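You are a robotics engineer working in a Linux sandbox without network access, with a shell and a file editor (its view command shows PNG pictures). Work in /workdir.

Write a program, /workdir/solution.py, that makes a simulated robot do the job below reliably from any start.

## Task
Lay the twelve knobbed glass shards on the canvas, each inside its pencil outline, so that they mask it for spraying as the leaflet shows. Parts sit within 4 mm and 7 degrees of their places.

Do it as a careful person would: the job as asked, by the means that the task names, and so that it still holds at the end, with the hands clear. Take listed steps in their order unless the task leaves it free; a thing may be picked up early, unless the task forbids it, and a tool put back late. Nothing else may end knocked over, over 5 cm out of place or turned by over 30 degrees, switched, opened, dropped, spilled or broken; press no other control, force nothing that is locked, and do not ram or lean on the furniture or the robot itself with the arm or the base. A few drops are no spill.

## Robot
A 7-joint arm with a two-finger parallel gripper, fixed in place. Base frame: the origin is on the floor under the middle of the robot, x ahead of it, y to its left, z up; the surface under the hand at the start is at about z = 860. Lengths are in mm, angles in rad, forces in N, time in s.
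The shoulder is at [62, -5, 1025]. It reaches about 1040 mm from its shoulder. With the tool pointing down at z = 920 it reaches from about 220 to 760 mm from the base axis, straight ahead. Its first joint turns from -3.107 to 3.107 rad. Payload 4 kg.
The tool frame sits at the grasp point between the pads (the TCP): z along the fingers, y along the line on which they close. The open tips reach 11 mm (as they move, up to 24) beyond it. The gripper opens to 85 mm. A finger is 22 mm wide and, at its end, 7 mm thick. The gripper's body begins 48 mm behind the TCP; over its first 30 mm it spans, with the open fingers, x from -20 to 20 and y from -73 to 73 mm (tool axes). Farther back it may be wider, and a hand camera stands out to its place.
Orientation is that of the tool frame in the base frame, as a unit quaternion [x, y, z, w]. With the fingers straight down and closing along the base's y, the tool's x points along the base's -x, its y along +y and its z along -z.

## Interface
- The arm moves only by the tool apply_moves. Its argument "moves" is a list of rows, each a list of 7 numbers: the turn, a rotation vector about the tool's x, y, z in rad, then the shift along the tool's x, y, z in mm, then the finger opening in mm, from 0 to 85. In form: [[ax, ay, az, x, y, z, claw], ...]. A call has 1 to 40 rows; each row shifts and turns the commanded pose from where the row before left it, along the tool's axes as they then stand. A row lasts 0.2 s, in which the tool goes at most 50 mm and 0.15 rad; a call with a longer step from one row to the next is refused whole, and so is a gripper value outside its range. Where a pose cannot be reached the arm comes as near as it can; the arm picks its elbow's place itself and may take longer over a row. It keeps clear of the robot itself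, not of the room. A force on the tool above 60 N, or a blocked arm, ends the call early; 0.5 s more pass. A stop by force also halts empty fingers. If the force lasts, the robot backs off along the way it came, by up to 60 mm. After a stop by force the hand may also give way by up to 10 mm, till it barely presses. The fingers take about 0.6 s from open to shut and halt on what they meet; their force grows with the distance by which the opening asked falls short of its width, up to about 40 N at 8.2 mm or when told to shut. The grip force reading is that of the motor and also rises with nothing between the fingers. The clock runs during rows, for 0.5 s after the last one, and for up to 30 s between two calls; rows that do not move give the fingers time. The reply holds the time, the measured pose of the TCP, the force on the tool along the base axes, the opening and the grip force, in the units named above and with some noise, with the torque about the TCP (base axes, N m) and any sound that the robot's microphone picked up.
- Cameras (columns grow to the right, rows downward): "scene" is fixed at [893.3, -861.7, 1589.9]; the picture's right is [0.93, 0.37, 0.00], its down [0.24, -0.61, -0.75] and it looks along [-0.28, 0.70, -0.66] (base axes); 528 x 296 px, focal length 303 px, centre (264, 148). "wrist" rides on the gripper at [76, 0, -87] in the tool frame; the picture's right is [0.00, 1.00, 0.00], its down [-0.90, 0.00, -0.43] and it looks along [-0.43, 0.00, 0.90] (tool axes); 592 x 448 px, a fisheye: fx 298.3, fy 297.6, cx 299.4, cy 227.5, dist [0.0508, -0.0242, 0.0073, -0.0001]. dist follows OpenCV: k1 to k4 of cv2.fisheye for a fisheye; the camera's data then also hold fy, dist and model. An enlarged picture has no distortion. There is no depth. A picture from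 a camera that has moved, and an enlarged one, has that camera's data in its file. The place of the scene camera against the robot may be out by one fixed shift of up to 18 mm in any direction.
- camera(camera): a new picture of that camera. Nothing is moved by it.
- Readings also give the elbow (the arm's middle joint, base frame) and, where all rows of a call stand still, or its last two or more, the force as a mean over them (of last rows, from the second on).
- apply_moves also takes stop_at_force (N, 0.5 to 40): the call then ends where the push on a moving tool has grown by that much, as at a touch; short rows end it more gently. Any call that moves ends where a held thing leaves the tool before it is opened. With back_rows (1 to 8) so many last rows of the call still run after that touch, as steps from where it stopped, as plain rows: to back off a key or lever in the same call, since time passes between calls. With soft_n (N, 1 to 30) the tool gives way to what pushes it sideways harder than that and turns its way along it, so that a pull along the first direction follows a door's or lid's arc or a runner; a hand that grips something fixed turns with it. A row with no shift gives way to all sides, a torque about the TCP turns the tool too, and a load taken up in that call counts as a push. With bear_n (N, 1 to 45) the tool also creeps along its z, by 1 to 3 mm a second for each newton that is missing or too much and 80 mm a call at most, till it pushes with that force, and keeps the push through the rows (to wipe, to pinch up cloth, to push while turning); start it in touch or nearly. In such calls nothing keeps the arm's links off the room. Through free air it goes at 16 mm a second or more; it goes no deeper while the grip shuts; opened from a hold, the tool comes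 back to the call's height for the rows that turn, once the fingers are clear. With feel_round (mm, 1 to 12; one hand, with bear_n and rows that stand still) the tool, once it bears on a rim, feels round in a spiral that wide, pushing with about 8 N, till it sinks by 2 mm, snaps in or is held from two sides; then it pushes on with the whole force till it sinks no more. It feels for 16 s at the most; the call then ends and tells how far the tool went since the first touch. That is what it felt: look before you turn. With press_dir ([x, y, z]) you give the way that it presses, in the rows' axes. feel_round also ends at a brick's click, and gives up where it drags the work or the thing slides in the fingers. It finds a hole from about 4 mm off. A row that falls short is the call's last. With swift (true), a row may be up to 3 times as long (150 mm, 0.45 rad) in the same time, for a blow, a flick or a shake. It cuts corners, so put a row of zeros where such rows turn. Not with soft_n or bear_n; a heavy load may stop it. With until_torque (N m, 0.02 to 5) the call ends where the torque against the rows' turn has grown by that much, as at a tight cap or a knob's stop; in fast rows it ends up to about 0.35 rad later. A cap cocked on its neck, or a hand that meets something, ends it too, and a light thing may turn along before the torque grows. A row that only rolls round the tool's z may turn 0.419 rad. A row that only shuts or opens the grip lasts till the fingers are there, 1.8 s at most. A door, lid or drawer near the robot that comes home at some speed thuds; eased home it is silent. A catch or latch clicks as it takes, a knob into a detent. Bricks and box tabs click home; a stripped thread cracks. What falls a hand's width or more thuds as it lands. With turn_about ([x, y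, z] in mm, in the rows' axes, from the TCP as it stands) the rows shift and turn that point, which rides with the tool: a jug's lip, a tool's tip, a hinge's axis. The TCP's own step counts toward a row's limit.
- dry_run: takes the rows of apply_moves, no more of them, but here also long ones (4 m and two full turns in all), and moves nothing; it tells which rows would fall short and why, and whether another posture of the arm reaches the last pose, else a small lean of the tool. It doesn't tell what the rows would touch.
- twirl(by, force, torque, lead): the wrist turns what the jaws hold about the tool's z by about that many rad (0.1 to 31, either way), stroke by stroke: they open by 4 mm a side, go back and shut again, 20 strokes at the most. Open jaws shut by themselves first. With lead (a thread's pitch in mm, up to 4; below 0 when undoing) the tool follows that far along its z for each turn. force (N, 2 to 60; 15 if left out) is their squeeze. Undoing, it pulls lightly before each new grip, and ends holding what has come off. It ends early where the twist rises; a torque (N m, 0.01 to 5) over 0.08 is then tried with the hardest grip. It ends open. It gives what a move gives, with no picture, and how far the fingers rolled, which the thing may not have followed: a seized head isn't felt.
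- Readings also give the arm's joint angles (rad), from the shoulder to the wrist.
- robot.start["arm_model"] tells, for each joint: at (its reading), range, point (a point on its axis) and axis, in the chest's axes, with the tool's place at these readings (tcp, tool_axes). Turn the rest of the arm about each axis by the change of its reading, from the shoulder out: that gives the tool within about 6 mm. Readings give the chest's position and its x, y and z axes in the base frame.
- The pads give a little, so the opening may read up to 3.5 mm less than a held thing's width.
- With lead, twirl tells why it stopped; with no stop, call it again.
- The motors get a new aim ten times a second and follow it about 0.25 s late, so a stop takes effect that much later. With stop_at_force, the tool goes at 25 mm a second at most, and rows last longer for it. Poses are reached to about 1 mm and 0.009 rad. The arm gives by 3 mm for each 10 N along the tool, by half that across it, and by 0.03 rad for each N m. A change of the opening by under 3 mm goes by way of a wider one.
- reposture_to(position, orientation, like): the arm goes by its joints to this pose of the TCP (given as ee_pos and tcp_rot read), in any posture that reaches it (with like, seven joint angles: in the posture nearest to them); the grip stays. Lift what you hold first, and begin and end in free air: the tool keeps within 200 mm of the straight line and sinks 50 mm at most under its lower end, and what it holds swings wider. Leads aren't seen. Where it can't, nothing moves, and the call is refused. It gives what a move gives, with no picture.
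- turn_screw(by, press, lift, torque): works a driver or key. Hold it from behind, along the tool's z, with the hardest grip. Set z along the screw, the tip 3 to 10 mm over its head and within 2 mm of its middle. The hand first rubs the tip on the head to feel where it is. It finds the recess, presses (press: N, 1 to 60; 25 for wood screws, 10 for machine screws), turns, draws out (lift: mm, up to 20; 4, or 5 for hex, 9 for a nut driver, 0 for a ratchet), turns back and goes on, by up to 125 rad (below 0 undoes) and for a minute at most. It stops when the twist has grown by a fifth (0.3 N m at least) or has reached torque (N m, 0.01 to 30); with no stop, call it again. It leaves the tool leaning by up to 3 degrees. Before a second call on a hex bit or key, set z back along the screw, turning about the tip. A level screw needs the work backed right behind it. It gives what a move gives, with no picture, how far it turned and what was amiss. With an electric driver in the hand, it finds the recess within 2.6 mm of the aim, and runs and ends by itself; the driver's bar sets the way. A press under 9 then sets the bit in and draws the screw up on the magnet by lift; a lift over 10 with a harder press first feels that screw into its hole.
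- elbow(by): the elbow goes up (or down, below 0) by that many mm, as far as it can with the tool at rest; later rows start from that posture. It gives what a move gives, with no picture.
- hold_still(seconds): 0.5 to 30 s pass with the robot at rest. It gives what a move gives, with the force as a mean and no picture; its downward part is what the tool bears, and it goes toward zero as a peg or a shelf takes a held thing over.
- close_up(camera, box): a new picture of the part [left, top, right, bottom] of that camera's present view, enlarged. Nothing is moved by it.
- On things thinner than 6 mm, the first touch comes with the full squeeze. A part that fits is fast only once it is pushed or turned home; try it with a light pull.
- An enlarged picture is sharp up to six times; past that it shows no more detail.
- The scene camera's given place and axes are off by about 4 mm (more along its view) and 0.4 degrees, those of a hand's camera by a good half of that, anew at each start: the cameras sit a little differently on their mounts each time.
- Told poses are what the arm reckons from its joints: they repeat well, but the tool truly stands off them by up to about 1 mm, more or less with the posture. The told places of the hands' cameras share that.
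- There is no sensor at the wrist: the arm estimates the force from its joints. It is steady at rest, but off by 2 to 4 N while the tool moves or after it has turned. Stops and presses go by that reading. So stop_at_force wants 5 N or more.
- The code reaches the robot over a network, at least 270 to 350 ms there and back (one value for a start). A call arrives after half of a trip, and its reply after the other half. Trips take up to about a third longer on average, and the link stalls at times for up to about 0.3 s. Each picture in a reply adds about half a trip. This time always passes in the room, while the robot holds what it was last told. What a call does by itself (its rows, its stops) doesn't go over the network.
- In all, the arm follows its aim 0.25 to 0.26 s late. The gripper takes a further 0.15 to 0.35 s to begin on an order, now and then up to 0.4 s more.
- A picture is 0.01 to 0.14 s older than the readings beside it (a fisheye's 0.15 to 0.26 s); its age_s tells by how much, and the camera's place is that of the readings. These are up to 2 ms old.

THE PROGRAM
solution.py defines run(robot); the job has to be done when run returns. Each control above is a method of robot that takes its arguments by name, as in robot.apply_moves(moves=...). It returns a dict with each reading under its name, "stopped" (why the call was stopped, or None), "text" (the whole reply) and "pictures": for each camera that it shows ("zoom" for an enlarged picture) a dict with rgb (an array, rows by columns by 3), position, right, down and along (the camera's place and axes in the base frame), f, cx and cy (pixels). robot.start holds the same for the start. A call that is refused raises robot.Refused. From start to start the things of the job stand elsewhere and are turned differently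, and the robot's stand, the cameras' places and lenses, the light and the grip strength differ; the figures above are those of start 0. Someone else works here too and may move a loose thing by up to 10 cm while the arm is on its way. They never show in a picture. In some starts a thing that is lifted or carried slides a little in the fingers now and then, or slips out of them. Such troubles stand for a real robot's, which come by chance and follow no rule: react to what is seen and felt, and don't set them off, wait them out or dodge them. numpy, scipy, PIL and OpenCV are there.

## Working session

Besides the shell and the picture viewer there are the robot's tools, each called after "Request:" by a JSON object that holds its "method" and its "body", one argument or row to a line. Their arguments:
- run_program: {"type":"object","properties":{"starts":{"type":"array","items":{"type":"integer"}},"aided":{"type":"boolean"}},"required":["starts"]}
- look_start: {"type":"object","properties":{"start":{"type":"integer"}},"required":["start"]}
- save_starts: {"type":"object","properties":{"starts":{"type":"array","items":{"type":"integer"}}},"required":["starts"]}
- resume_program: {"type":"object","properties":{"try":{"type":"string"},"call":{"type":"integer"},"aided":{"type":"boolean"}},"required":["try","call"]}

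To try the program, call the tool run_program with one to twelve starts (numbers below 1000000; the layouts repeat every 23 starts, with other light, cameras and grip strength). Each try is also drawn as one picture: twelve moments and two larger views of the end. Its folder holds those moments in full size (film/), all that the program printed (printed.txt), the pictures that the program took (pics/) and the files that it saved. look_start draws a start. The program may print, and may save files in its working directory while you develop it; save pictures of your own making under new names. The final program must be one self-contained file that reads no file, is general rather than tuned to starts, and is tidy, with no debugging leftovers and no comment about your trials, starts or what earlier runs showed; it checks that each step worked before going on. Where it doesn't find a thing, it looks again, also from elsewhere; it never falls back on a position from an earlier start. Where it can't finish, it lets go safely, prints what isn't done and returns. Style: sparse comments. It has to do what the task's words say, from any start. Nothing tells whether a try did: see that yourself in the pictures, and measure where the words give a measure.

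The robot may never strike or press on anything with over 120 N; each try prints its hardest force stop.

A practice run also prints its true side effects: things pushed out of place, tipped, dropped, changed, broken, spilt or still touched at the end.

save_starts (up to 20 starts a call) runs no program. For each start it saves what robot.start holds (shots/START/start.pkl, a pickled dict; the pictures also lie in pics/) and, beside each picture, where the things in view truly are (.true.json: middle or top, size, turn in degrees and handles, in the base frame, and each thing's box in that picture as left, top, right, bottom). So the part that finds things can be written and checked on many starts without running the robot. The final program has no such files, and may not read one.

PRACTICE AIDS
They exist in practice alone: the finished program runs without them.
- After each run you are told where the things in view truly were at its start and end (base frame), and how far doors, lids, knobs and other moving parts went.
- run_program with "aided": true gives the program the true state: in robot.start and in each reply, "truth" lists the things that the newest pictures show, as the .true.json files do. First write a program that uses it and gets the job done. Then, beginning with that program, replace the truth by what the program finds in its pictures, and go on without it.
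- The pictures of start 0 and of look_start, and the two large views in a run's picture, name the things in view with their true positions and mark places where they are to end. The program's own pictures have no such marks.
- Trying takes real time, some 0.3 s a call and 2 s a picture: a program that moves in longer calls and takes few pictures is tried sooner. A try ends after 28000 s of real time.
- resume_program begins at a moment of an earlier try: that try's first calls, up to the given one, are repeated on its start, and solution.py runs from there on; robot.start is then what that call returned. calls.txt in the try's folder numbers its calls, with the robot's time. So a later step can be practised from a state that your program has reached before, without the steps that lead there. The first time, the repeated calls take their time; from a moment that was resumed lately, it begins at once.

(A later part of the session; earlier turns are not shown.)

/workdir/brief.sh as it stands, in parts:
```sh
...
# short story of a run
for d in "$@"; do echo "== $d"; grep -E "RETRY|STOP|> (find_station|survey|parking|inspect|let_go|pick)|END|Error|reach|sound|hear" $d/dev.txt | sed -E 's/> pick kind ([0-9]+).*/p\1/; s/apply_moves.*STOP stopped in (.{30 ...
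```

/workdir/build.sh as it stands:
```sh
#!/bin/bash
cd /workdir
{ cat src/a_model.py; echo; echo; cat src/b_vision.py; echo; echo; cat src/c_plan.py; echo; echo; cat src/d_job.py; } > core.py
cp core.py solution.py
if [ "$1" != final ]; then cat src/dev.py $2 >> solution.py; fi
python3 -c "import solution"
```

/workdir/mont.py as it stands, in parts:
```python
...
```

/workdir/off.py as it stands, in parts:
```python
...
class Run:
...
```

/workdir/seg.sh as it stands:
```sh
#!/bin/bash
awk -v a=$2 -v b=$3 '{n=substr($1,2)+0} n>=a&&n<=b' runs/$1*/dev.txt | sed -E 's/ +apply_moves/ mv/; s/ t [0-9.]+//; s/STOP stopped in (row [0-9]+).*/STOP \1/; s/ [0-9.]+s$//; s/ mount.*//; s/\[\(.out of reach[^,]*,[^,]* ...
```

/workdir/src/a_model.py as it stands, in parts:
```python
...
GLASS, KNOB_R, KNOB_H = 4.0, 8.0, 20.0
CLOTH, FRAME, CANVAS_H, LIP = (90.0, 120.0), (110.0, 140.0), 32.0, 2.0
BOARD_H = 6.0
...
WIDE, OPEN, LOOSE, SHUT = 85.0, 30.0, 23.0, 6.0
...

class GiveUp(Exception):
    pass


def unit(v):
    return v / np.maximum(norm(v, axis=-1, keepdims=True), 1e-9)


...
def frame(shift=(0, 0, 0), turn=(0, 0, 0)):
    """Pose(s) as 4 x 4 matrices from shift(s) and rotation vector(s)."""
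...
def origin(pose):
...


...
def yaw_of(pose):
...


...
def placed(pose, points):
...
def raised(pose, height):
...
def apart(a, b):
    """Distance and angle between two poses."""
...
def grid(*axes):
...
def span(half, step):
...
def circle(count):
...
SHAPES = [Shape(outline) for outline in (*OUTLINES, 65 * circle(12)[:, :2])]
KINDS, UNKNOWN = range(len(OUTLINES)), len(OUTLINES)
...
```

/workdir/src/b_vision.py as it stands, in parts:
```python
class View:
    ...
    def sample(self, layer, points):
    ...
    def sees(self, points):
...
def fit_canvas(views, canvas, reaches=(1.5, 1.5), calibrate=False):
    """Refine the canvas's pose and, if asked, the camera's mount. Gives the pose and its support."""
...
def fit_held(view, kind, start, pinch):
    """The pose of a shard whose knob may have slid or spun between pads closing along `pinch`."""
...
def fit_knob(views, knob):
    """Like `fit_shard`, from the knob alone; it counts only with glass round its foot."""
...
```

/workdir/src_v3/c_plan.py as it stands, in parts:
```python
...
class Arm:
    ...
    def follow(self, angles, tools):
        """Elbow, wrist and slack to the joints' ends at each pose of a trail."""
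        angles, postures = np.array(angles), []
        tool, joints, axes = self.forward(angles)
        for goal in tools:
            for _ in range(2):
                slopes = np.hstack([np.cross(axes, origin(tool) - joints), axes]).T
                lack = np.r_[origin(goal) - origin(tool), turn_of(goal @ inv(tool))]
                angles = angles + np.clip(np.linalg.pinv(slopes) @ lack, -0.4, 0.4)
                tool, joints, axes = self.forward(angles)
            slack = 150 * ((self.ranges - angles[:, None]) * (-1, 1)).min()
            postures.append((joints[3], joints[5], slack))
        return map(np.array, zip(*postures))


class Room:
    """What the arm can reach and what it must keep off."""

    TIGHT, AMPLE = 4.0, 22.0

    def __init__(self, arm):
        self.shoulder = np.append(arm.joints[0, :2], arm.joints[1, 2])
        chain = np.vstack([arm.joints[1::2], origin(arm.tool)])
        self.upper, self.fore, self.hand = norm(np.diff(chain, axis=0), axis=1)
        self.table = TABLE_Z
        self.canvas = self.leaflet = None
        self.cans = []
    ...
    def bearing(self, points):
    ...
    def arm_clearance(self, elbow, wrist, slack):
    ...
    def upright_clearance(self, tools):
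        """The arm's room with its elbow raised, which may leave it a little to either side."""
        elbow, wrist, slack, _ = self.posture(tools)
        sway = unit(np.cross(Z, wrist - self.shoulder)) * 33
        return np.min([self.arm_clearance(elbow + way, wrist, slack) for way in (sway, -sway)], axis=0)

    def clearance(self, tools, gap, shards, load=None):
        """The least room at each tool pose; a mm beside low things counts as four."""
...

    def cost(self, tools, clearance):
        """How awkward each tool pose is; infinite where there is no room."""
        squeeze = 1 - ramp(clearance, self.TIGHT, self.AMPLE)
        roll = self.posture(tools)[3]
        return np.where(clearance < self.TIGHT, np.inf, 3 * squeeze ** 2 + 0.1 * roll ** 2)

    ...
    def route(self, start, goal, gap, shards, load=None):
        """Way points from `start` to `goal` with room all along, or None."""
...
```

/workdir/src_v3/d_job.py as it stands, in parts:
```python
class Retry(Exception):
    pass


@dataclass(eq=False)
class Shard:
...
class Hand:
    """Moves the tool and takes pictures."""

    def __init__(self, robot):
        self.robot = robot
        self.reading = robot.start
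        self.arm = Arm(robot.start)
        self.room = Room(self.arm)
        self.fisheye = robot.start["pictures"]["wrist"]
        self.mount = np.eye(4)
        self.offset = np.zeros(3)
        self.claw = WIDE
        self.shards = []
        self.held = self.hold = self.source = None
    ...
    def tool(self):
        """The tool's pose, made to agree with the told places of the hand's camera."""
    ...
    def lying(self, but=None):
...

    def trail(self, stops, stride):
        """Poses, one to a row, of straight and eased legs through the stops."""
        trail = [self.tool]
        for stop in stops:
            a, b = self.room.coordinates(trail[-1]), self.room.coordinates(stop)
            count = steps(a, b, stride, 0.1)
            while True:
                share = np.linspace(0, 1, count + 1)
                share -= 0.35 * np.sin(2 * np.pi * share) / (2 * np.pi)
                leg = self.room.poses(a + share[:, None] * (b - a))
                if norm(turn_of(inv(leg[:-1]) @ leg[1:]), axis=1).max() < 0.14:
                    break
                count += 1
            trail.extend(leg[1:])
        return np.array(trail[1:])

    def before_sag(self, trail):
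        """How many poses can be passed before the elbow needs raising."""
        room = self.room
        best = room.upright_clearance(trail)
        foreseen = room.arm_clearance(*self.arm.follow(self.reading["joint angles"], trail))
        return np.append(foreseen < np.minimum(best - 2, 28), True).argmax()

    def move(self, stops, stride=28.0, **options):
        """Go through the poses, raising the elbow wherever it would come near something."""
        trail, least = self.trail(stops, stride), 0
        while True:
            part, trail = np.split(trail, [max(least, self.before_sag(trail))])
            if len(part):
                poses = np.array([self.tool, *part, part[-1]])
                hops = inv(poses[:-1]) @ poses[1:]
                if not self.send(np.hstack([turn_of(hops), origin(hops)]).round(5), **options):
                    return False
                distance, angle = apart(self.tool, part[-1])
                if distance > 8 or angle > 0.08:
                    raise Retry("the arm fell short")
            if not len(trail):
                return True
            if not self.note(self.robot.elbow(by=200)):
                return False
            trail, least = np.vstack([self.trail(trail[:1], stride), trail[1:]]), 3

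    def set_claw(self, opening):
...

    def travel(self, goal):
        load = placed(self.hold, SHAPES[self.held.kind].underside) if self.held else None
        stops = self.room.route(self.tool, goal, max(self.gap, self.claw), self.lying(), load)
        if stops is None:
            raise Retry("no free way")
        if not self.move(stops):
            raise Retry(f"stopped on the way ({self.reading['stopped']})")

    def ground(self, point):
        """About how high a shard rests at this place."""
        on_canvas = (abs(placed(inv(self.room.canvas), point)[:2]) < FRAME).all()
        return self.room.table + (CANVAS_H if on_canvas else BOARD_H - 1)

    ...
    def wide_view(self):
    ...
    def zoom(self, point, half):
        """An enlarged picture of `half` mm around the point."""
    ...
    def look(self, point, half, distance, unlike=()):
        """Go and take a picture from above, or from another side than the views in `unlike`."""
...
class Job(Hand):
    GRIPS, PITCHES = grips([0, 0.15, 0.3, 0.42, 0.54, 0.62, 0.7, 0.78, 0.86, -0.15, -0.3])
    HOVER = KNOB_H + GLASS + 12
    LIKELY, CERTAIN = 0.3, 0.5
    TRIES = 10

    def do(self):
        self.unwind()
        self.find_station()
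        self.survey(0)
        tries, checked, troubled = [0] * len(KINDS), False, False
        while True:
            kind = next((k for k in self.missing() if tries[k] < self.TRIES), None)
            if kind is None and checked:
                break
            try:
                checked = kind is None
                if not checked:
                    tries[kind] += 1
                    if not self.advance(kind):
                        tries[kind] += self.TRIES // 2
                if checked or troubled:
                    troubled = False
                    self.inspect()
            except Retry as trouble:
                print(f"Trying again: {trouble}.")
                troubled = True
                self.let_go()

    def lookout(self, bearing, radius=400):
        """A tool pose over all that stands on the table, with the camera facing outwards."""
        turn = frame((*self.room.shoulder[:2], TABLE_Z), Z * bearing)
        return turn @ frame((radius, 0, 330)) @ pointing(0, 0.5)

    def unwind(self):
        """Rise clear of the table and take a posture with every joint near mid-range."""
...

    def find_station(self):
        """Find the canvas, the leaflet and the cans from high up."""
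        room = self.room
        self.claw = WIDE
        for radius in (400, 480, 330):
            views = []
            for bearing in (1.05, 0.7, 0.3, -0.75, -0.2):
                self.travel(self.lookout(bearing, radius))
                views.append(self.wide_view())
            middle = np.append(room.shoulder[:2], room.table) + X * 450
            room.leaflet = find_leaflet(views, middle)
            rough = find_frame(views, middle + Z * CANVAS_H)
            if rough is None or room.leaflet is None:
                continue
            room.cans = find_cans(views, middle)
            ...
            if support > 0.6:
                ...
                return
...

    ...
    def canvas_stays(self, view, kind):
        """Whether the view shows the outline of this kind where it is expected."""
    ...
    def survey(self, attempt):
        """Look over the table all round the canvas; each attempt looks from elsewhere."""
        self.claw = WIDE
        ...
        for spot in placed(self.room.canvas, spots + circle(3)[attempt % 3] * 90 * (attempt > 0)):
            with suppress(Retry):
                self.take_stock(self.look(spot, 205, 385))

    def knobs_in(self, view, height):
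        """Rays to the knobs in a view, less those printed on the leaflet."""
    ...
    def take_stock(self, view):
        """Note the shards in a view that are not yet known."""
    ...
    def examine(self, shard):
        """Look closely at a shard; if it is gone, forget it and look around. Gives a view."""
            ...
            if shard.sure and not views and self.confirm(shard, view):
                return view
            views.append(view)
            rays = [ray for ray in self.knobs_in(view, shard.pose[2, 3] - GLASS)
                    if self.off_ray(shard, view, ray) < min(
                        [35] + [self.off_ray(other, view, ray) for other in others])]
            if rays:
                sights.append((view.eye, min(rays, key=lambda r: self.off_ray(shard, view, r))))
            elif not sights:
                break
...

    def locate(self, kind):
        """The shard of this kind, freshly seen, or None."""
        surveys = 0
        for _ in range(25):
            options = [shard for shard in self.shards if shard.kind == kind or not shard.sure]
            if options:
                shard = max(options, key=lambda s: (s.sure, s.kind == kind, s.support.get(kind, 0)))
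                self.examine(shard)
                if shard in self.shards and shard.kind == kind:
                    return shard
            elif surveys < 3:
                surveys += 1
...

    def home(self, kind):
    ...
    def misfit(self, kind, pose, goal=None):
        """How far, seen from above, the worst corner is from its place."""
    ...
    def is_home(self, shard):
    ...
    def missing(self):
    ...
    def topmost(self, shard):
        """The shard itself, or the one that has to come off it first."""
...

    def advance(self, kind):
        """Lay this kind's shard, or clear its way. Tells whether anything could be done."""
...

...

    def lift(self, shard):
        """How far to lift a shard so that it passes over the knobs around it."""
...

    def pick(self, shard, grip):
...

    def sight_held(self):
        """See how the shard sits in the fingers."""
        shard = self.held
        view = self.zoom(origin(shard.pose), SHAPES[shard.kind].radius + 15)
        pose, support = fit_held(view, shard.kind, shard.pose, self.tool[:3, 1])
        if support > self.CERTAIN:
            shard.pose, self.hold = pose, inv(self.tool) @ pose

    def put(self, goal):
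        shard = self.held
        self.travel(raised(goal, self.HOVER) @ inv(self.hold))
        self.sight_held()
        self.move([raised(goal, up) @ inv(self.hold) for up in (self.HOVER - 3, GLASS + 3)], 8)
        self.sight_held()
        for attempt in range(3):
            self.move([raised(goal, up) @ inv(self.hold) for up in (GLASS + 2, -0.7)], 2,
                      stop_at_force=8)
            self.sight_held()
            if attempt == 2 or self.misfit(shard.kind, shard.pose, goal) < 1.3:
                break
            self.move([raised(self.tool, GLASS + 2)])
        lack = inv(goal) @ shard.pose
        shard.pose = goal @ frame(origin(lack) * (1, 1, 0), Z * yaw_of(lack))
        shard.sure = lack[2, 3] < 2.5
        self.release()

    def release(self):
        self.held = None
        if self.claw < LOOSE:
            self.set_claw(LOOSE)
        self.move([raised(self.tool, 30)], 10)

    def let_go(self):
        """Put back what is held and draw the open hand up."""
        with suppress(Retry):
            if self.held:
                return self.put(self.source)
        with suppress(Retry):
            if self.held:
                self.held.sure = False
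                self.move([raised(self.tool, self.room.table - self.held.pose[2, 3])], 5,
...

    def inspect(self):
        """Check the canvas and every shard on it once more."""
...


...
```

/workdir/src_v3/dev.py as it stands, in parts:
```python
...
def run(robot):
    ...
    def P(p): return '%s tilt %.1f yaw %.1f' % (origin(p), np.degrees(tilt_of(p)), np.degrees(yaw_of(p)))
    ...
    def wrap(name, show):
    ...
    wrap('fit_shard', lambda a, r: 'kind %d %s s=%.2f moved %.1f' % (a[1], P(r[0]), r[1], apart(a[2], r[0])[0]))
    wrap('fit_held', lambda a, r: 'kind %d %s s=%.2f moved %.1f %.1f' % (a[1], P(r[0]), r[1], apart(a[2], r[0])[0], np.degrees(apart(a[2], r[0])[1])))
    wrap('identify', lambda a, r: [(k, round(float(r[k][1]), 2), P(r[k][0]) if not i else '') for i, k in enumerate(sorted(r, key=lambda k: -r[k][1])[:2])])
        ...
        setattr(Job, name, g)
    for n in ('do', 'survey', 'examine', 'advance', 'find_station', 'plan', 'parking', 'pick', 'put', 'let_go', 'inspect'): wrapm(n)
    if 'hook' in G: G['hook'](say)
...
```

View /workdir/v/a.png

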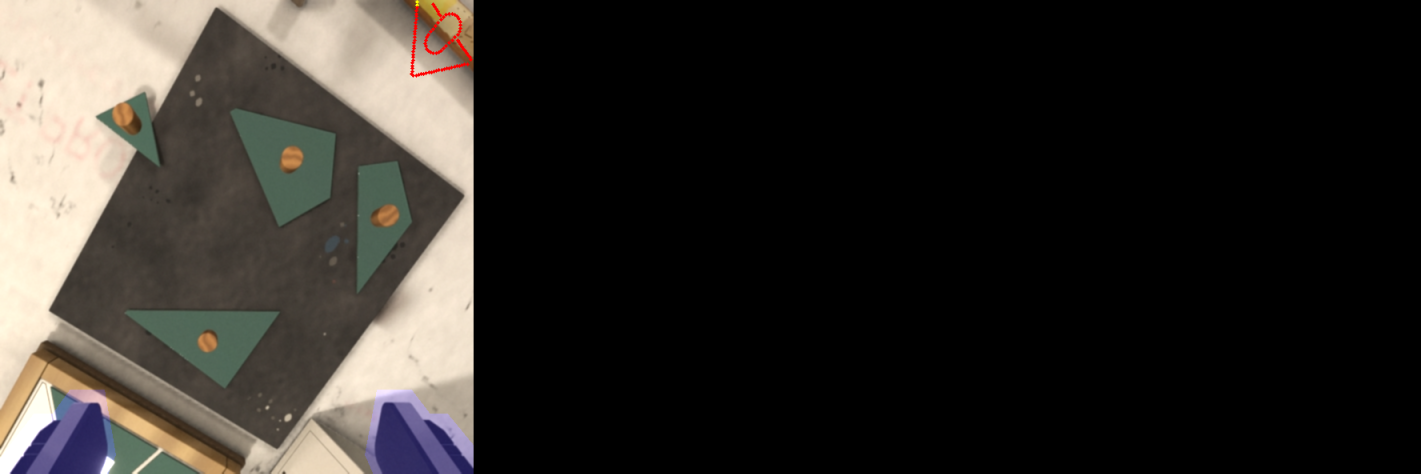

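```bash
cd /workdir && python3 - <<'E'
def sub(path,a,b):
    s=open(path).read(); assert s.count(a)==1,(path,a,s.count(a)); open(path,'w').write(s.replace(a,b))
def between(path,a,b,new):
    s=open(path).read(); i=s.index(a); j=s.index(b,i) if b else len(s); open(path,'w').write(s[:i]+new+s[j:])
A,B,C,D=['src/'+n for n in('a_model.py','b_vision.py','c_plan.py','d_job.py')]
sub(A,'''class GiveUp(Exception):
    pass
''','''class GiveUp(Exception):
    """The job cannot go on."""


class Retry(Exception):
    """A step went wrong and may be tried again."""
''')
sub(D,'''class Retry(Exception):
    pass


''','')
sub(C,'TIGHT, AMPLE = 4.0, 22.0','TIGHT, ROOMY, AMPLE = 4.0, 16.0, 22.0')
sub(C,'''        sway = unit(np.cross(Z, wrist - self.shoulder)) * 33
        return np.min([self.arm_clearance(elbow + way, wrist, slack) for way in (sway, -sway)], axis=0)
''','''        sway = unit(np.cross(Z, wrist - self.shoulder)) * 45
        return np.minimum(self.arm_clearance(elbow + sway, wrist, slack),
                          self.arm_clearance(elbow - sway, wrist, slack))
''')
sub(C,'''    def cost(self, tools, clearance):''','''    def cost(self, tools, clearance, least=TIGHT):''')
sub(C,'clearance < self.TIGHT, np.inf','clearance < least, np.inf')
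between(D,'    def do(self):','    def lookout','''    def do(self):
        self.unwind()
        self.find_station()
        self.survey(0)
        tries, checked, troubled = [0] * len(KINDS), False, False
        while True:
            kind = next((k for k in self.missing() if tries[k] < self.TRIES), None)
            if kind is None and checked:
                break
            try:
                checked = kind is None
                if not checked:
                    tries[kind] += 1
                    if not self.advance(kind, Room.ROOMY if tries[kind] % 3 else Room.TIGHT):
                        tries[kind] += self.TRIES // 4
                if checked or troubled:
                    troubled = False
                    self.inspect()
            except (Retry, self.robot.Refused) as trouble:
                print(f"Trying again: {trouble}.")
                troubled = True
                self.let_go()

''')
sub(D,'TRIES = 10','TRIES = 14')
sub(D,'''                self.travel(self.lookout(bearing, radius))
                views.append(self.wide_view())
''','''                with suppress(Retry):
                    self.travel(self.lookout(bearing, radius))
                views.append(self.wide_view())
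''')
sub(D,'''                    return view
        self.shards.remove(shard)
''','''                    return view
        if len(sights) > 1:
            pose, support = fit_knob(views, knob)
            if support > self.LIKELY:
                shard.kind, shard.pose, shard.sure = UNKNOWN, pose, True
                return view
        self.shards.remove(shard)
''')
between(D,'    def locate(self, kind):','            elif surveys','''    def locate(self, kind):
        """The shard of this kind or an unknown one, freshly seen, or None."""
        surveys = 0
        for _ in range(25):
            options = [s for s in self.shards if s.kind in (kind, UNKNOWN) or not s.sure]
            if options:
                shard = max(options, key=lambda s: (s.kind == kind, s.sure, s.support.get(kind, 0)))
                self.examine(shard)
                if shard in self.shards and shard.kind in (kind, UNKNOWN):
                    return shard
''')
between(D,'    def advance(self, kind):','    def lift(self','''    def advance(self, kind, least):
        """Lay this kind's shard, or clear its way. Tells whether anything could be done."""
        wanted = self.locate(kind)
        if wanted is None or self.is_home(wanted):
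            return wanted is not None
        squatters = self.squatters(wanted) if wanted.kind == kind else []
        shard = self.topmost((squatters + [wanted])[0])
        if not shard.sure:
            self.examine(shard)
            return True
        due = shard.kind <= kind and not self.squatters(shard)
        plan = due and self.plan(shard, [self.home(shard.kind)], least, least)
        near = np.sign(placed(inv(self.room.canvas), origin(shard.pose))[1])
        for side in (near, -near):
            plan = plan or self.plan(shard, self.parking(shard, side), Room.TIGHT, least)
        if not plan:
            return False
        self.pick(shard, plan[0])
        self.put(plan[1])
        if not self.canvas_stays(self.examine(shard), shard.kind):
            self.find_station()
            self.inspect()
        return True

    def plan(self, shard, goals, room_to_take, room_to_put):
        """The handiest grip and goal for moving the shard, or None."""
        room, others = self.room, self.lying(shard)

        def cost(tools, gap, rise, least):
            clear = [room.clearance(raised(tools, up), gap, others) for up in (0, rise / 2, rise)]
            return room.cost(tools, np.min(clear, axis=0), least)

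        taking = cost(shard.pose @ self.GRIPS, OPEN, self.lift(shard), room_to_take)
        able = np.isfinite(taking)
        if not able.any() or not len(goals):
            return None
        holds, taking = self.GRIPS[able], (taking + 1.5 * abs(self.PITCHES))[able]
        costs = np.array([taking + cost(goal @ holds, LOOSE, self.HOVER, room_to_put)
                          + norm(origin(goal) - origin(shard.pose)) / 400 for goal in goals])
        goal, grip = np.unravel_index(costs.argmin(), costs.shape)
        return (holds[grip], goals[goal]) if np.isfinite(costs.min()) else None

    def parking(self, shard, side):
        """Free places on the board to one side of the canvas, to put the shard down on."""
        room, shape = self.room, SHAPES[shard.kind]
        middle = placed(room.canvas, np.array([0, side * 290, BOARD_H - CANVAS_H]))
        self.claw = WIDE
        view = self.look(middle, 200, 350)
        self.take_stock(view)
        spots = middle + grid(span(150, 10), span(150, 10), [0])
        spins = frame(turn=np.outer(np.arange(12) * np.pi / 6, Z))
        goals = (frame(spots)[:, None] @ spins).reshape(-1, 4, 4)
        under = placed(goals, np.vstack([shape.underside + Z * GLASS,
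                                         (shape.points + 7 * shape.normals)[::2]]))
        dark = view.sample(view.grey, under) < 0.55 * np.percentile(view.grey, 90)
        busy = np.maximum(view.sample(view.green, under), view.sample(view.wood, under)) > 0.6
        free = view.sees(under).all(1) & ~busy.any(1) & (dark.mean(1) > 0.93)
        goals = raised(goals[free], GLASS)
        reach = norm(origin(goals)[:, :2] - room.shoulder[:2], axis=1)
        order = np.argsort(np.maximum(reach, 600) + room.random.uniform(0, 30, len(goals)))
        return goals[order[:40]]

''')
between(D,'    def sight_held(self):','    def inspect(self','''    def sight_held(self):
        """See how the shard sits in the fingers."""
        shard = self.held
        view = self.zoom(origin(shard.pose), SHAPES[shard.kind].radius + 15)
        if shard.kind != UNKNOWN:
            shard.pose = fit_held(view, shard.kind, self.tool @ self.hold, self.tool[:3, 1])
            self.hold = inv(self.tool) @ shard.pose

    def lower(self, goal, heights, stride):
        """Bring the held shard down over its goal; a touch ends the move."""
        tools = np.array([raised(goal, height) @ inv(self.hold) for height in heights])
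        if self.room.upright_clearance(tools).min() < 0:
            raise Retry("the shard has turned too far in the fingers")
        self.move(tools, stride, stop_at_force=8)
        self.sight_held()

    def put(self, goal):
        shard = self.held
        self.travel(raised(goal, self.HOVER) @ inv(self.hold))
        self.sight_held()
        self.lower(goal, (self.HOVER - 3, GLASS + 3), 8)
        for attempt in range(3):
            self.lower(goal, (GLASS + 2, -0.7), 2)
            if attempt == 2 or self.misfit(shard.kind, shard.pose, goal) < 1.3:
                break
            self.move([raised(self.tool, GLASS + 2)])
        lack = inv(goal) @ shard.pose
        shard.pose = goal @ frame(origin(lack) * (1, 1, 0), Z * yaw_of(lack))
        shard.sure = lack[2, 3] < 2.5 and shard.kind != UNKNOWN
        self.release()

    def release(self):
        self.held = None
        if self.claw < LOOSE:
            self.set_claw(LOOSE)
        self.move([raised(self.tool, 30)], 10)

    def let_go(self):
        """Put what is held back, or else straight down, and draw the open hand up."""
        troubles = Retry, self.robot.Refused
        with suppress(*troubles):
            if self.held:
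                self.put(self.source)
                return
        with suppress(*troubles):
            if self.held:
                self.held.sure = False
                self.move([raised(self.tool, self.room.table - self.held.pose[2, 3])], 5,
                          stop_at_force=8)
        with suppress(*troubles):
            self.release()

''')
E
./build.sh dev && (python3 mock.py 0.012 0.08 0 1 2 3 4 5 > m1.txt 2>&1 & python3 mock.py 0.012 0.08 6 7 8 9 10 11 > m2.txt 2>&1 & sleep 560; cat m1.txt m2.txt | cut -c1-520)
```

```text
0 BAD[0, 1, 2, 3, 4, 5, 6, 7, 8, 9, 10, 11] err 498.8 calls 50 pics 21 picks 1 elb 1 least (49, 28) moved9@3 moved4@9 moved2@21 22s | d %d %s s=%.2f moved %.1f %.1f' % (a[1], P(r[0]), r[1], apart(a[2], r[0])[0], np.degrees(apart(a[2], r[0])[1])))                                                                                ~^^^^^^   File "/workdir/solution.py", line 1366, in P     def P(p): return '%s tilt %.1f yaw %.1f' % (origin(p), np.degrees(tilt_of(p)), np.degrees(yaw_of(p)))                                  
1 BAD[0, 1, 2, 3, 4, 5, 6, 7, 8, 9, 10, 11] err 473.7 calls 65 pics 28 picks 1 elb 1 least (55, 64) moved2@11 moved2@13 moved2@15 moved1@30 moved0@44 moved0@51 23s | the shard is not where it was. d %d %s s=%.2f moved %.1f %.1f' % (a[1], P(r[0]), r[1], apart(a[2], r[0])[0], np.degrees(apart(a[2], r[0])[1])))                                                                                ~^^^^^^   File "/workdir/solution.py", line 1366, in P     def P(p): return '%s tilt %.1f yaw %.1f' % (origin(p), np.degrees(tilt_o
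2 BAD[0, 1, 2, 3, 4, 5, 6, 7, 8, 9, 10, 11] err 473.7 calls 52 pics 23 picks 1 elb 0 least (34, 48) moved4@9 moved1@11 moved6@15 moved4@19 moved6@24 moved0@38 22s | d %d %s s=%.2f moved %.1f %.1f' % (a[1], P(r[0]), r[1], apart(a[2], r[0])[0], np.degrees(apart(a[2], r[0])[1])))                                                                                ~^^^^^^   File "/workdir/solution.py", line 1366, in P     def P(p): return '%s tilt %.1f yaw %.1f' % (origin(p), np.degrees(tilt_of(p)), np.degrees(yaw_of(p)))   
3 BAD[0, 1, 2, 3, 4, 5, 6, 7, 8, 9, 10, 11] err 473.7 calls 60 pics 26 picks 1 elb 1 least (36, 59) moved2@17 moved0@42 23s | d %d %s s=%.2f moved %.1f %.1f' % (a[1], P(r[0]), r[1], apart(a[2], r[0])[0], np.degrees(apart(a[2], r[0])[1])))                                                                                ~^^^^^^   File "/workdir/solution.py", line 1366, in P     def P(p): return '%s tilt %.1f yaw %.1f' % (origin(p), np.degrees(tilt_of(p)), np.degrees(yaw_of(p)))                                          
4 BAD[0, 1, 2, 3, 4, 5, 6, 7, 8, 9, 10, 11] err 473.7 calls 50 pics 21 picks 1 elb 1 least (17, 44)  23s | d %d %s s=%.2f moved %.1f %.1f' % (a[1], P(r[0]), r[1], apart(a[2], r[0])[0], np.degrees(apart(a[2], r[0])[1])))                                                                                ~^^^^^^   File "/workdir/solution.py", line 1366, in P     def P(p): return '%s tilt %.1f yaw %.1f' % (origin(p), np.degrees(tilt_of(p)), np.degrees(yaw_of(p)))                                                
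5 BAD[0, 1, 2, 3, 4, 5, 6, 7, 8, 9, 10, 11] err 473.7 calls 57 pics 24 picks 1 elb 1 least (44, 56) moved4@19 moved0@44 25s | the shard is not where it was. d %d %s s=%.2f moved %.1f %.1f' % (a[1], P(r[0]), r[1], apart(a[2], r[0])[0], np.degrees(apart(a[2], r[0])[1])))                                                                                ~^^^^^^   File "/workdir/solution.py", line 1366, in P     def P(p): return '%s tilt %.1f yaw %.1f' % (origin(p), np.degrees(tilt_of(p)), np.degrees(yaw_of(p)))           
6 BAD[0, 1, 2, 3, 4, 5, 6, 7, 8, 9, 10, 11] err 473.7 calls 50 pics 21 picks 1 elb 1 least (52, 49) moved2@7 moved1@24 22s | d %d %s s=%.2f moved %.1f %.1f' % (a[1], P(r[0]), r[1], apart(a[2], r[0])[0], np.degrees(apart(a[2], r[0])[1])))                                                                                ~^^^^^^   File "/workdir/solution.py", line 1366, in P     def P(p): return '%s tilt %.1f yaw %.1f' % (origin(p), np.degrees(tilt_of(p)), np.degrees(yaw_of(p)))                                           
7 BAD[0, 1, 2, 3, 4, 5, 6, 7, 8, 9, 10, 11] err 473.7 calls 50 pics 21 picks 1 elb 1 least (32, 49) moved1@17 moved1@21 moved3@32 20s | d %d %s s=%.2f moved %.1f %.1f' % (a[1], P(r[0]), r[1], apart(a[2], r[0])[0], np.degrees(apart(a[2], r[0])[1])))                                                                                ~^^^^^^   File "/workdir/solution.py", line 1366, in P     def P(p): return '%s tilt %.1f yaw %.1f' % (origin(p), np.degrees(tilt_of(p)), np.degrees(yaw_of(p)))                                
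8 BAD[0, 1, 2, 3, 4, 5, 6, 7, 8, 9, 10, 11] err 493.1 calls 776 pics 70 picks 0 elb 209 least (-238, 507) moved5@7 moved0@38 moved5@52 moved6@123 moved6@168 moved5@204 HIT@488 HIT@491 HIT@493 HIT@509 HIT@511 HIT@513 HIT@515 HIT@517 HIT@521 HIT@523 HIT@525 HIT@527 HIT@529 HIT@531 HIT@533 HIT@535 HIT@538 HIT@541 HIT@544 HIT@547 HIT@550 HIT@553 HIT@556 HIT@559 HIT@562 HIT@565 HIT@568 HIT@571 HIT@574 HIT@57 65s | the arm fell short. the arm fell short. the arm fell short. the arm fell short. the arm fell short. the arm
9 BAD[0, 1, 2, 3, 4, 5, 6, 7, 8, 9, 10, 11] err 471.3 calls 52 pics 21 picks 1 elb 2 least (26, 48) moved1@13 24s | d %d %s s=%.2f moved %.1f %.1f' % (a[1], P(r[0]), r[1], apart(a[2], r[0])[0], np.degrees(apart(a[2], r[0])[1])))                                                                                ~^^^^^^   File "/workdir/solution.py", line 1366, in P     def P(p): return '%s tilt %.1f yaw %.1f' % (origin(p), np.degrees(tilt_of(p)), np.degrees(yaw_of(p)))                                                
10 BAD[0, 1, 2, 3, 4, 5, 6, 7, 8, 9, 10, 11] err 473.7 calls 48 pics 21 picks 1 elb 0 least (51, 47)  21s | d %d %s s=%.2f moved %.1f %.1f' % (a[1], P(r[0]), r[1], apart(a[2], r[0])[0], np.degrees(apart(a[2], r[0])[1])))                                                                                ~^^^^^^   File "/workdir/solution.py", line 1366, in P     def P(p): return '%s tilt %.1f yaw %.1f' % (origin(p), np.degrees(tilt_of(p)), np.degrees(yaw_of(p)))                                                
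11 BAD[0, 1, 2, 3, 4, 5, 6, 7, 8, 9, 10, 11] err 473.7 calls 48 pics 21 picks 1 elb 0 least (25, 42)  23s | d %d %s s=%.2f moved %.1f %.1f' % (a[1], P(r[0]), r[1], apart(a[2], r[0])[0], np.degrees(apart(a[2], r[0])[1])))                                                                                ~^^^^^^   File "/workdir/solution.py", line 1366, in P     def P(p): return '%s tilt %.1f yaw %.1f' % (origin(p), np.degrees(tilt_of(p)), np.degrees(yaw_of(p)))                                                
```

```bash
cd /workdir && python3 - <<'E'
s=open('src/dev.py').read()
i=s.index("    wrap('fit_held'"); j=s.index("\n",i)
s=s[:i]+"""    wrap('fit_held', lambda a, r: 'kind %d %s moved %.1f %.1f' % (a[1], P(r), apart(a[2], r)[0], np.degrees(apart(a[2], r)[1])))
    wrap('fit_knob', lambda a, r: '%s s=%.2f' % (P(r[0]), r[1]))"""+s[j:]
open('src/dev.py','w').write(s)
E
./build.sh dev; n=$(grep -n -m1 RETRY mk/8/dev.txt | cut -d: -f1); sed -n "$((n-12)),$((n+12))p" mk/8/dev.txt | sed -E 's/ +apply_moves/ mv/; s/ t [0-9.]+//; s/F .0, 0, 0.//' | cut -c1-170; python3 -c "
import pickle;s=pickle.load(open('shots/0/start.pkl','rb'));print(s['arm_model']['range'])"
```

```text
[140] mv 4 [571.9, 168.3, 1144.3]  gap 85.0 arm 103 dz -6 j [3.05, -0.43, 2.48, 1.11, 0.34, 1.47, -0.32]  
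[141]    elbow 0 [574.3, 159.2, 1143.6]  gap 85.0 arm 103 dz -5 j [3.05, -0.43, 2.51, 1.1, 0.32, 1.48, -0.31]  
[142] mv 4 [571.4, 219.9, 1144.4]  gap 85.0 arm 79 dz -22 j [3.05, -0.56, 2.14, 1.03, 0.6, 1.57, -0.54]  
[143]    elbow 0 [570.8, 220.8, 1143.6]  gap 85.0 arm 77 dz -24 j [3.05, -0.57, 2.12, 1.02, 0.61, 1.58, -0.55]  
[144] mv 4 [561.9, 240.4, 1144.0]  gap 85.0 arm 59 dz -44 j [3.05, -0.66, 1.86, 1.02, 0.82, 1.68, -0.75]  
[145]    elbow 0 [560.6, 244.8, 1143.9]  gap 85.0 arm 58 dz -45 j [3.05, -0.67, 1.86, 1.02, 0.82, 1.68, -0.75]  
[146] mv 4 [500.5, 274.7, 1142.6]  gap 85.0 arm 63 dz -55 j [3.05, -0.65, 1.7, 1.16, 0.85, 1.7, -0.94]  
[147]    elbow 0 [501.8, 273.2, 1143.7]  gap 85.0 arm 73 dz -43 j [3.05, -0.6, 1.8, 1.16, 0.77, 1.65, -0.88]  
[148] mv 4 [444.2, 299.6, 1143.6]  gap 85.0 arm 76 dz -50 j [3.05, -0.58, 1.65, 1.28, 0.79, 1.66, -1.04]  
[148] > examine kind 6 [ 615.7 -231.3  869.4] tilt 0.0 yaw -66.4
[149]    elbow 0 [446.8, 295.2, 1143.4]  gap 85.0 arm 84 dz -41 j [3.05, -0.54, 1.74, 1.27, 0.73, 1.62, -1.0]  
[150] mv 4 [418.9, 306.0, 1125.7]  gap 30.0 arm 83 dz -47 j [3.0, -0.55, 1.63, 1.4, 0.73, 1.56, -0.94]  
[150] RETRY examine the arm fell short
[150] RETRY advance the arm fell short
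[150] > let_go
[151]    elbow 0 [430.6, 291.7, 1126.3]  gap 30.0 arm 116 dz -14 j [3.05, -0.36, 2.02, 1.4, 0.47, 1.42, -0.72]  
[152] mv 4 [418.1, 308.5, 1140.2]  gap 30.0 arm 105 dz -24 j [3.05, -0.42, 1.85, 1.35, 0.57, 1.5, -0.79]  
[153]    elbow 0 [422.6, 301.1, 1140.9]  gap 30.0 arm 111 dz -19 j [3.05, -0.39, 1.92, 1.35, 0.52, 1.48, -0.75]  
[154] mv 4 [413.9, 311.5, 1155.9]  gap 30.0 arm 101 dz -28 j [3.05, -0.45, 1.79, 1.3, 0.6, 1.57, -0.81]  
[154] > advance 0
[154] > examine kind 6 [ 615.7 -231.3  869.4] tilt 0.0 yaw -66.4
[155]    elbow 0 [422.1, 301.7, 1155.4]  gap 30.0 arm 108 dz -21 j [3.05, -0.4, 1.88, 1.3, 0.55, 1.54, -0.76]  
[156] mv 4 [412.2, 282.5, 1137.9]  gap 30.0 arm 114 dz -20 j [2.9, -0.37, 1.79, 1.42, 0.5, 1.46, -0.67]  
[156] RETRY examine the arm fell short
[156] RETRY advance the arm fell short
[[-3.05433, 3.05433], [-2.19911, 2.19911], [-3.05433, 3.05433], [0.03491, 2.53073], [-3.05433, 3.05433], [-2.04204, 2.04204], [-3.05433, 3.05433]]
```

```bash
cd /workdir && awk '{n=substr($1,2)+0} n>=56&&n<=118' mk/8/dev.txt | grep -v identify | sed -E 's/ +apply_moves/ mv/; s/ t [0-9.]+//; s/F .0, 0, 0.//; s/gap [0-9.]+ arm [0-9]+//; s/(j \[[^,]*,[^,]*,[^,]*),.*/\1/' | cut -c1-90 | head -60; grep -E "identify" mk/8/dev.txt | sed -n 12,24p | cut -c1-130; python3 - <<'E'
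import pickle,glob,numpy as np
q=np.array([e['joint angles'] for d in glob.glob('/workdir/runs/009*')+glob.glob('/workdir/runs/010*') for n,k,e in pickle.load(open(d+'/log.pkl','rb'))['log'][2:] if 'ee_pos' in e])
print(np.percentile(q,[0,.1,1,99,99.9,100],axis=0).round(2))
E
```

```text
[56] mv 9 [566.9, -267.4, 939.4]   dz -2 j [-0.89, 0.53, -0.21
[57] > examine kind 3 [651.5 341.1 868.9] tilt 0.1 yaw -173.1
[58] mv 23 [606.5, 328.3, 967.7]   dz -1 j [0.69, 0.7, 0.22
[60] mv 5 [574.4, 323.0, 941.1]   dz -5 j [0.98, 0.52, 0.42
[61] > examine kind 10 [ 485.4 -419.4  868.1] tilt 0.2 yaw 35.9
[62] mv 30 [442.4, -411.5, 971.9]   dz -4 j [-0.67, 0.55, 0.39
[64] mv 6 [408.2, -405.4, 940.4]   dz -0 j [-1.05, 0.44, 0.12
[65] > examine kind 4 [ 329.1 -308.6  867. ] tilt 0.1 yaw 163.0
[66] mv 16 [289.1, -339.1, 965.3]   dz -0 j [-1.02, 0.35, 0.17
[68] mv 6 [266.4, -358.0, 938.6]   dz -0 j [-1.36, 0.55, 0.12
[69] > examine kind 7 [ 647.7 -369.1  869.4] tilt 0.5 yaw 45.0
[70] mv 14 [601.6, -387.0, 966.0]   dz -2 j [-0.61, 0.86, 0.28
[72] mv 8 [568.1, -372.9, 943.3]   dz -0 j [-0.81, 0.61, 0.08
[73] > examine kind 5 [541.5 234.  867.3] tilt 0.3 yaw -45.7
[74] mv 23 [492.2, 225.4, 964.3]   dz -1 j [0.73, 0.37, 0.27
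[76] mv 7 [497.1, 227.0, 1104.9]   dz -0 j [0.73, 0.28, 0.29
[77] > examine kind 9 [546.5 404.3 869. ] tilt 0.1 yaw 24.0
[78] mv 9 [498.3, 398.7, 967.3]   dz -2 j [0.96, 0.61, 0.26
[80] mv 6 [466.8, 396.2, 942.3]   dz -10 j [1.41, 0.54, 0.57
[81] > examine kind 2 [382.9 223.1 867.1] tilt 0.4 yaw -95.9
[82] mv 16 [352.9, 261.3, 965.7]   dz -7 j [1.4, 0.35, 0.68
[84] mv 8 [317.6, 267.6, 940.1]   dz -12 j [1.8, 0.45, 0.71
[85] > examine kind 5 [529.9 282.  869.1] tilt 0.1 yaw -21.4
[86] mv 13 [480.8, 283.0, 968.3]   dz -3 j [0.94, 0.44, 0.39
[88] mv 6 [451.4, 285.8, 940.5]   dz -11 j [1.5, 0.42, 0.74
[89] > survey 1
[90] mv 31 [316.4, -284.4, 1142.8]   dz -151 j [1.29, -0.89, 0.94
[92] mv 9 [535.9, -265.3, 1144.1]   dz -105 j [1.96, -0.86, 1.39
[94] mv 13 [587.3, 57.0, 1142.4]   dz -72 j [2.6, -0.72, 1.59
[96] mv 5 [576.1, 148.6, 1142.6]   dz -67 j [2.83, -0.72, 1.64
[97]    elbow 0 [580.6, 132.8, 1143.1]   dz -5 j [3.05, -0.44, 2.52
[98] mv 4 [574.8, 198.4, 1142.8]   dz -23 j [3.05, -0.57, 2.13
[99]    elbow 0 [574.9, 199.6, 1142.9]   dz -25 j [3.05, -0.58, 2.11
[100] mv 4 [563.1, 225.7, 1142.7]   dz -45 j [3.05, -0.67, 1.86
[101]    elbow 0 [562.5, 226.1, 1142.7]   dz -44 j [3.05, -0.66, 1.87
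[102] mv 4 [512.6, 256.3, 1142.8]   dz -56 j [3.05, -0.66, 1.71
[103]    elbow 0 [513.0, 252.7, 1142.8]   dz -46 j [3.05, -0.62, 1.8
[104] mv 4 [466.3, 272.8, 1143.0]   dz -55 j [3.05, -0.62, 1.65
[104] > survey 2
[105]    elbow 0 [467.2, 270.9, 1143.0]   dz -47 j [3.05, -0.59, 1.72
[106] mv 4 [413.5, 292.8, 1143.4]   dz -50 j [3.03, -0.56, 1.59
[107]    elbow 0 [426.0, 276.9, 1143.1]   dz -16 j [3.05, -0.37, 1.95
[108] mv 4 [412.1, 254.1, 1142.5]   dz -12 j [2.89, -0.3, 1.87
[109] mv 16 [586.9, -113.0, 1143.8]   dz -40 j [2.25, -0.61, 1.87
[111] mv 11 [557.0, 162.8, 1143.7]   dz -27 j [2.84, -0.52, 1.99
[112]    elbow 0 [561.4, 150.3, 1143.4]   dz -4 j [3.05, -0.39, 2.53
[113] mv 3 [552.4, 186.6, 1142.9]   dz -9 j [3.05, -0.43, 2.36
[115]    elbow 0 [556.1, 178.4, 1143.7]   dz -8 j [3.05, -0.42, 2.4
[116] mv 4 [518.0, 240.1, 1142.3]   dz -22 j [3.05, -0.5, 2.06
[117]    elbow 0 [517.4, 239.6, 1142.8]   dz -21 j [3.05, -0.49, 2.08
[118] mv 4 [438.6, 256.4, 1142.6]   dz -14 j [2.97, -0.34, 1.98
[118] > survey 3
[37] identify pics [16] [(2, 0.84, '[382.9 223.1 867.1] tilt 0.4 yaw -95.9'), (4, 0.58, '')] 0.1s
[45] identify pics [19, 20] [(11, 0.93, '[ 544.3 -292.5  869.8] tilt 0.0 yaw -56.0'), (8, 0.45, '')] 0.4s
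[49] identify pics [21, 22] [(8, 0.91, '[ 574.1 -411.8  869.8] tilt 0.0 yaw -32.0'), (11, 0.38, '')] 0.4s
[53] identify pics [23, 24] [(1, 0.95, '[690.7 227.4 869.2] tilt 5.6 yaw -96.0'), (6, 0.38, '')] 0.4s
[57] identify pics [25, 26] [(6, 0.86, '[ 644.  -252.   869.9] tilt 0.1 yaw -45.0'), (1, 0.35, '')] 0.4s
[61] identify pics [27, 28] [(3, 0.91, '[651.7 341.  869.8] tilt 0.0 yaw -173.0'), (0, 0.23, '')] 0.5s
[65] identify pics [29, 30] [(10, 0.92, '[ 485.1 -419.1  869.9] tilt 0.0 yaw 36.0'), (5, 0.31, '')] 0.3s
[69] identify pics [31, 32] [(4, 0.95, '[ 328.5 -307.9  864. ] tilt 0.1 yaw 163.0'), (2, 0.6, '')] 0.3s
[73] identify pics [33, 34] [(7, 0.94, '[ 647.7 -368.9  870. ] tilt 0.1 yaw 45.0'), (9, 0.45, '')] 0.4s
[77] identify pics [36] [(5, 0.89, '[529.9 282.  869.1] tilt 0.1 yaw -21.4'), (9, 0.55, '')] 0.1s
[81] identify pics [37, 38] [(9, 0.94, '[546.9 404.2 869.9] tilt 0.1 yaw 24.0'), (2, 0.56, '')] 0.4s
[85] identify pics [39, 40] [(2, 0.95, '[382.6 222.4 863.9] tilt 0.1 yaw -96.0'), (4, 0.66, '')] 0.4s
[89] identify pics [41, 42] [(5, 0.95, '[530.1 282.1 869.9] tilt 0.1 yaw -21.4'), (2, 0.5, '')] 0.4s
[[-1.71 -0.22 -1.03  0.48 -0.91  0.11 -2.59]
 [-1.67 -0.19 -1.01  0.5  -0.82  0.18 -2.48]
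 [-1.25 -0.16 -0.84  0.56 -0.52  0.33 -2.18]
 [ 0.91  0.97  0.83  2.05  0.65  1.82  2.21]
 [ 1.24  1.09  1.17  2.16  0.84  1.86  2.56]
 [ 1.46  1.19  1.39  2.28  1.08  1.87  2.58]]
```

```bash
cd /workdir && awk '{n=substr($1,2)+0} n>=33&&n<=42' mk/8/dev.txt | cut -c1-110 | tail -12; python3 - <<'E'
def sub(path,a,b):
    s=open(path).read(); assert s.count(a)==1,(path,a,s.count(a)); open(path,'w').write(s.replace(a,b))
def between(path,a,b,new):
    s=open(path).read(); i=s.index(a); j=s.index(b,i) if b else len(s); open(path,'w').write(s[:i]+new+s[j:]); return s[i:j]
A,B,C,D=['src/'+n for n in('a_model.py','b_vision.py','c_plan.py','d_job.py')]
sub(C,'"""Elbow, wrist and slack to the joints\' ends at each pose of a trail."""','"""Elbow, wrist and joint angles at each pose of a trail."""')
sub(C,'''            slack = 150 * ((self.ranges - angles[:, None]) * (-1, 1)).min()
            postures.append((joints[3], joints[5], slack))
        return map(np.array, zip(*postures))
''','''            postures.append((joints[3], joints[5], angles))
        return map(np.array, zip(*postures))

    def slack(self, angles):
        """The room to the joints' ends, scaled to compare with clearances."""
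        return 150 * ((self.ranges - angles[..., None]) * (-1, 1)).min((1, 2))

    def winds_up(self, angles, tools):
        """Whether the trail would twist the upper arm round or lean it far back."""
        _, _, angles = self.follow(angles, tools)
        return abs(angles[:, 2]).max() > 1.3 or angles[:, 1].min() < -0.5
''')
sub(D,'''        room = self.room
        best = room.upright_clearance(trail)
        foreseen = room.arm_clearance(*self.arm.follow(self.reading["joint angles"], trail))
''','''        elbow, wrist, angles = self.arm.follow(self.reading["joint angles"], trail)
        foreseen = self.room.arm_clearance(elbow, wrist, self.arm.slack(angles))
        best = self.room.upright_clearance(trail)
''')
moved=between(D,'    def lookout','    def find_station','')
between(D,'    def travel(self','    def ground(self',moved+'''    def route(self, goal):
        load = placed(self.hold, SHAPES[self.held.kind].underside) if self.held else None
        stops = self.room.route(self.tool, goal, max(self.gap, self.claw), self.lying(), load)
        if stops is None:
            raise Retry("no free way")
        return stops

    def travel(self, goal):
        stops = self.route(goal)
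        if not self.held and self.arm.winds_up(self.reading["joint angles"], self.trail(stops)):
            self.move(self.route(self.lookout(self.room.bearing(origin(self.tool)), 520)))
            self.unwind()
            stops = self.route(goal)
        if not self.move(stops):
            raise Retry(f"stopped on the way ({self.reading['stopped']})")

''')
sub(D,'def trail(self, stops, stride):','def trail(self, stops, stride=STRIDE):')
sub(D,'stride=28.0','stride=STRIDE')
sub(D,'''takes pictures."""

''','''takes pictures."""

    STRIDE = 28.0

''')
sub('src/dev.py',"('do', 'survey',","('do', 'unwind', 'survey',")
E
sed -i 's/(find_station|survey/(unwind|find_station|survey/' brief.sh
./build.sh dev && (python3 mock.py 0.012 0.08 0 1 2 3 4 5 > m1.txt 2>&1 & python3 mock.py 0.012 0.08 8 6 7 9 10 11 > m2.txt 2>&1 & wait; cat m1.txt m2.txt | sed -E 's/moved[0-9]+@[0-9]+ //g; s/the shard is not where it was/gone/g' | cut -c1-330)
```

```text
[33] identify pics [14] [(5, 0.89, '[541.5 234.  867.3] tilt 0.3 yaw -45.7'), (4, 0.59, '')] 0.2s
[33] identify pics [14] [(9, 0.7, '[546.5 404.3 869. ] tilt 0.1 yaw 24.0'), (2, 0.52, '')] 0.1s
[34]    apply_moves 8 t 67.1 [500.4, 416.1, 1142.4] F [0, 0, 0] gap 85.0 arm 83 dz -5 j [0.71, 0.66, -0.36, 0.
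[35] identify pics [15] [(0, 0.86, '[361.6 318.1 867.9] tilt 1.0 yaw 27.1'), (8, 0.35, '')] 0.2s
[36]    apply_moves 8 t 70.0 [360.9, 304.7, 1142.6] F [0, 0, 0] gap 85.0 arm 145 dz -1 j [0.54, 0.17, -0.44, 1
[37] identify pics [16] [(2, 0.84, '[382.9 223.1 867.1] tilt 0.4 yaw -95.9'), (4, 0.58, '')] 0.1s
[37] > advance 0
[37] > examine kind 0 [361.6 318.1 867.9] tilt 1.0 yaw 27.1
[38]    apply_moves 8 t 72.9 [311.8, 307.7, 967.4] F [0, 0, 0] gap 30.0 arm 140 dz -2 j [0.62, 0.23, -0.46, 1.
[40]    apply_moves 6 t 75.4 [318.4, 307.5, 1105.2] F [0, 0, 0] gap 30.0 arm 145 dz -1 j [0.56, 0.12, -0.48, 1
[41] > examine kind 11 [ 545.3 -292.   867.3] tilt 0.4 yaw -55.9
[42]    apply_moves 24 t 81.5 [499.3, -292.9, 961.7] F [0, 0, 0] gap 30.0 arm 101 dz -2 j [-0.5, 0.48, 0.29, 1
0 OK err 1.5 calls 389 pics 147 picks 15 elb 3 least (22, 141) slip5(0)@171 slide@280 slide@280 touch@284 fall4@287 slide@300 76s | slip. gone.  
1 OK err 1.1 calls 425 pics 166 picks 15 elb 3 least (22, 225) slide@214 slip4(8)@215 slip6(0)@280 slide@386 touch@390 89s | gone. slip. slip.  
2 OK err 1.1 calls 419 pics 159 picks 15 elb 6 least (22, 293) slip4(8)@132 slip7(0)@310 85s | slip. gone. gone. gone. slip.  
3 OK err 1.8 calls 347 pics 125 picks 15 elb 8 least (25, 123) slide@164 slip6(2)@182 slip6(0)@194 slip8(3)@254 slide@314 touch@318 60s | slip. slip. slip.  
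4 OK err 2.3 calls 382 pics 144 picks 15 elb 4 least (16, 335) slide@72 slide@155 slip10(35)@328 74s | gone. slip.  
5 OK err 1.1 calls 344 pics 127 picks 14 elb 4 least (17, 147) slide@85 slide@85 touch@89 slip8(22)@255 74s | gone. slip.  
8 OK err 1.3 calls 446 pics 169 picks 17 elb 0 least (16, 170) slip1(22)@140 slip9(38)@326 touch@341 slip10(0)@397 96s | slip. slip. the fingers met something. slip.  
6 OK err 2.4 calls 429 pics 160 picks 16 elb 6 least (25, 107) slip4(0)@150 slide@381 slide@416 slide@416 92s | gone. slip. gone.  
7 OK err 1.2 calls 320 pics 118 picks 13 elb 4 least (20, 263) slide@221 slide@241 fall4@253 70s |  
9 OK err 1.5 calls 330 pics 122 picks 14 elb 3 least (26, 48) slip8(0)@232 slide@244 touch@248 slide@293 touch@297 slide@313 touch@315 touch@318 fall7@321 59s | slip.  
10 OK err 1.1 calls 362 pics 134 picks 15 elb 5 least (30, 85) slide@66 slide@66 touch@70 slip2(0)@88 slip7(0)@225 slip9(11)@284 slide@296 slide@296 touch@300 72s | slip. gone. slip. slip.  
11 OK err 1.0 calls 314 pics 120 picks 13 elb 2 least (25, 42) slide@140 slide@202 touch@285 67s |  
```

```bash
cd /workdir && grep -c fit_knob mk/{0,1,2,3,4,5,6,7,8,9,10,11}/dev.txt | tr '\n' ' '; grep -c "> unwind" mk/{0,1,2,3,4,5,6,7,8,9,10,11}/dev.txt | tr '\n' ' '; cat > t10.py <<'E'
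from off import *
from multiprocessing import Pool
cv2.setNumThreads(1)
def mis(k,p,q): return norm((placed(p,SHAPES[k].corners)-placed(q,SHAPES[k].corners))[:,:2],axis=1).max()
def one(d):
    r=Run(os.path.basename(d)); out=[]; rng=np.random.default_rng(0); ex=[]
    for i,(n,ids,a,res) in enumerate(r.fits):
        if n=='fit_held' and r.fits[i-1][0]!='fit_held':
            v=r.view(ids[0]); k=a[0]; c,s=fit_canvas([v],r.canvas)
            w=frame(circle(50)[rng.integers(50)]*rng.uniform(10,100))@r.canvas; c2,s2=fit_canvas([v],w)
            out.append((k,s,mis(k,c@SHAPES[k].home,r.canvas@SHAPES[k].home),s2))
        if n=='fit_canvas' and len(ids)==1: ex.append((res[1],apart(res[0],a[0])[0]))
    return out,ex
if __name__=='__main__':
    R=Pool().map(one,sorted(glob.glob('runs/009*')+glob.glob('runs/010*'))); np.set_printoptions(precision=2)
    A=np.array(sum([x[0] for x in R],[])); print(); print(np.percentile(A[:,1:],[0,1,5,50,95,99,100],axis=0)); print(A[(A[:,1]<.7)|(A[:,2]>1.3)])
    print(np.percentile(np.array(sum([x[1] for x in R],[])),[0,1,5,50,95,99,100],axis=0).T)
E
OMP_NUM_THREADS=1 OPENBLAS_NUM_THREADS=1 python3 t10.py
```

```text
mk/0/dev.txt:0 mk/1/dev.txt:0 mk/2/dev.txt:0 mk/3/dev.txt:0 mk/4/dev.txt:0 mk/5/dev.txt:0 mk/6/dev.txt:0 mk/7/dev.txt:0 mk/8/dev.txt:2 mk/9/dev.txt:0 mk/10/dev.txt:0 mk/11/dev.txt:0 mk/0/dev.txt:3 mk/1/dev.txt:1 mk/2/dev.txt:1 mk/3/dev.txt:1 mk/4/dev.txt:1 mk/5/dev.txt:1 mk/6/dev.txt:3 mk/7/dev.txt:1 mk/8/dev.txt:3 mk/9/dev.txt:1 mk/10/dev.txt:1 mk/11/dev.txt:1 
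[[0.72 0.   0.05]
 [0.84 0.   0.07]
 [0.92 0.09 0.07]
 [1.   0.3  0.18]
 [1.   0.71 0.48]
 [1.   1.15 1.  ]
 [1.   2.04 1.  ]]
[[ 0.    0.86  1.74  0.32]
 [11.    0.72  1.39  0.08]
 [ 3.    1.    2.04  0.51]]
[[0.74 0.83 0.92 1.   1.   1.   1.  ]
 [0.   0.   0.07 0.24 0.58 0.81 1.05]]
```

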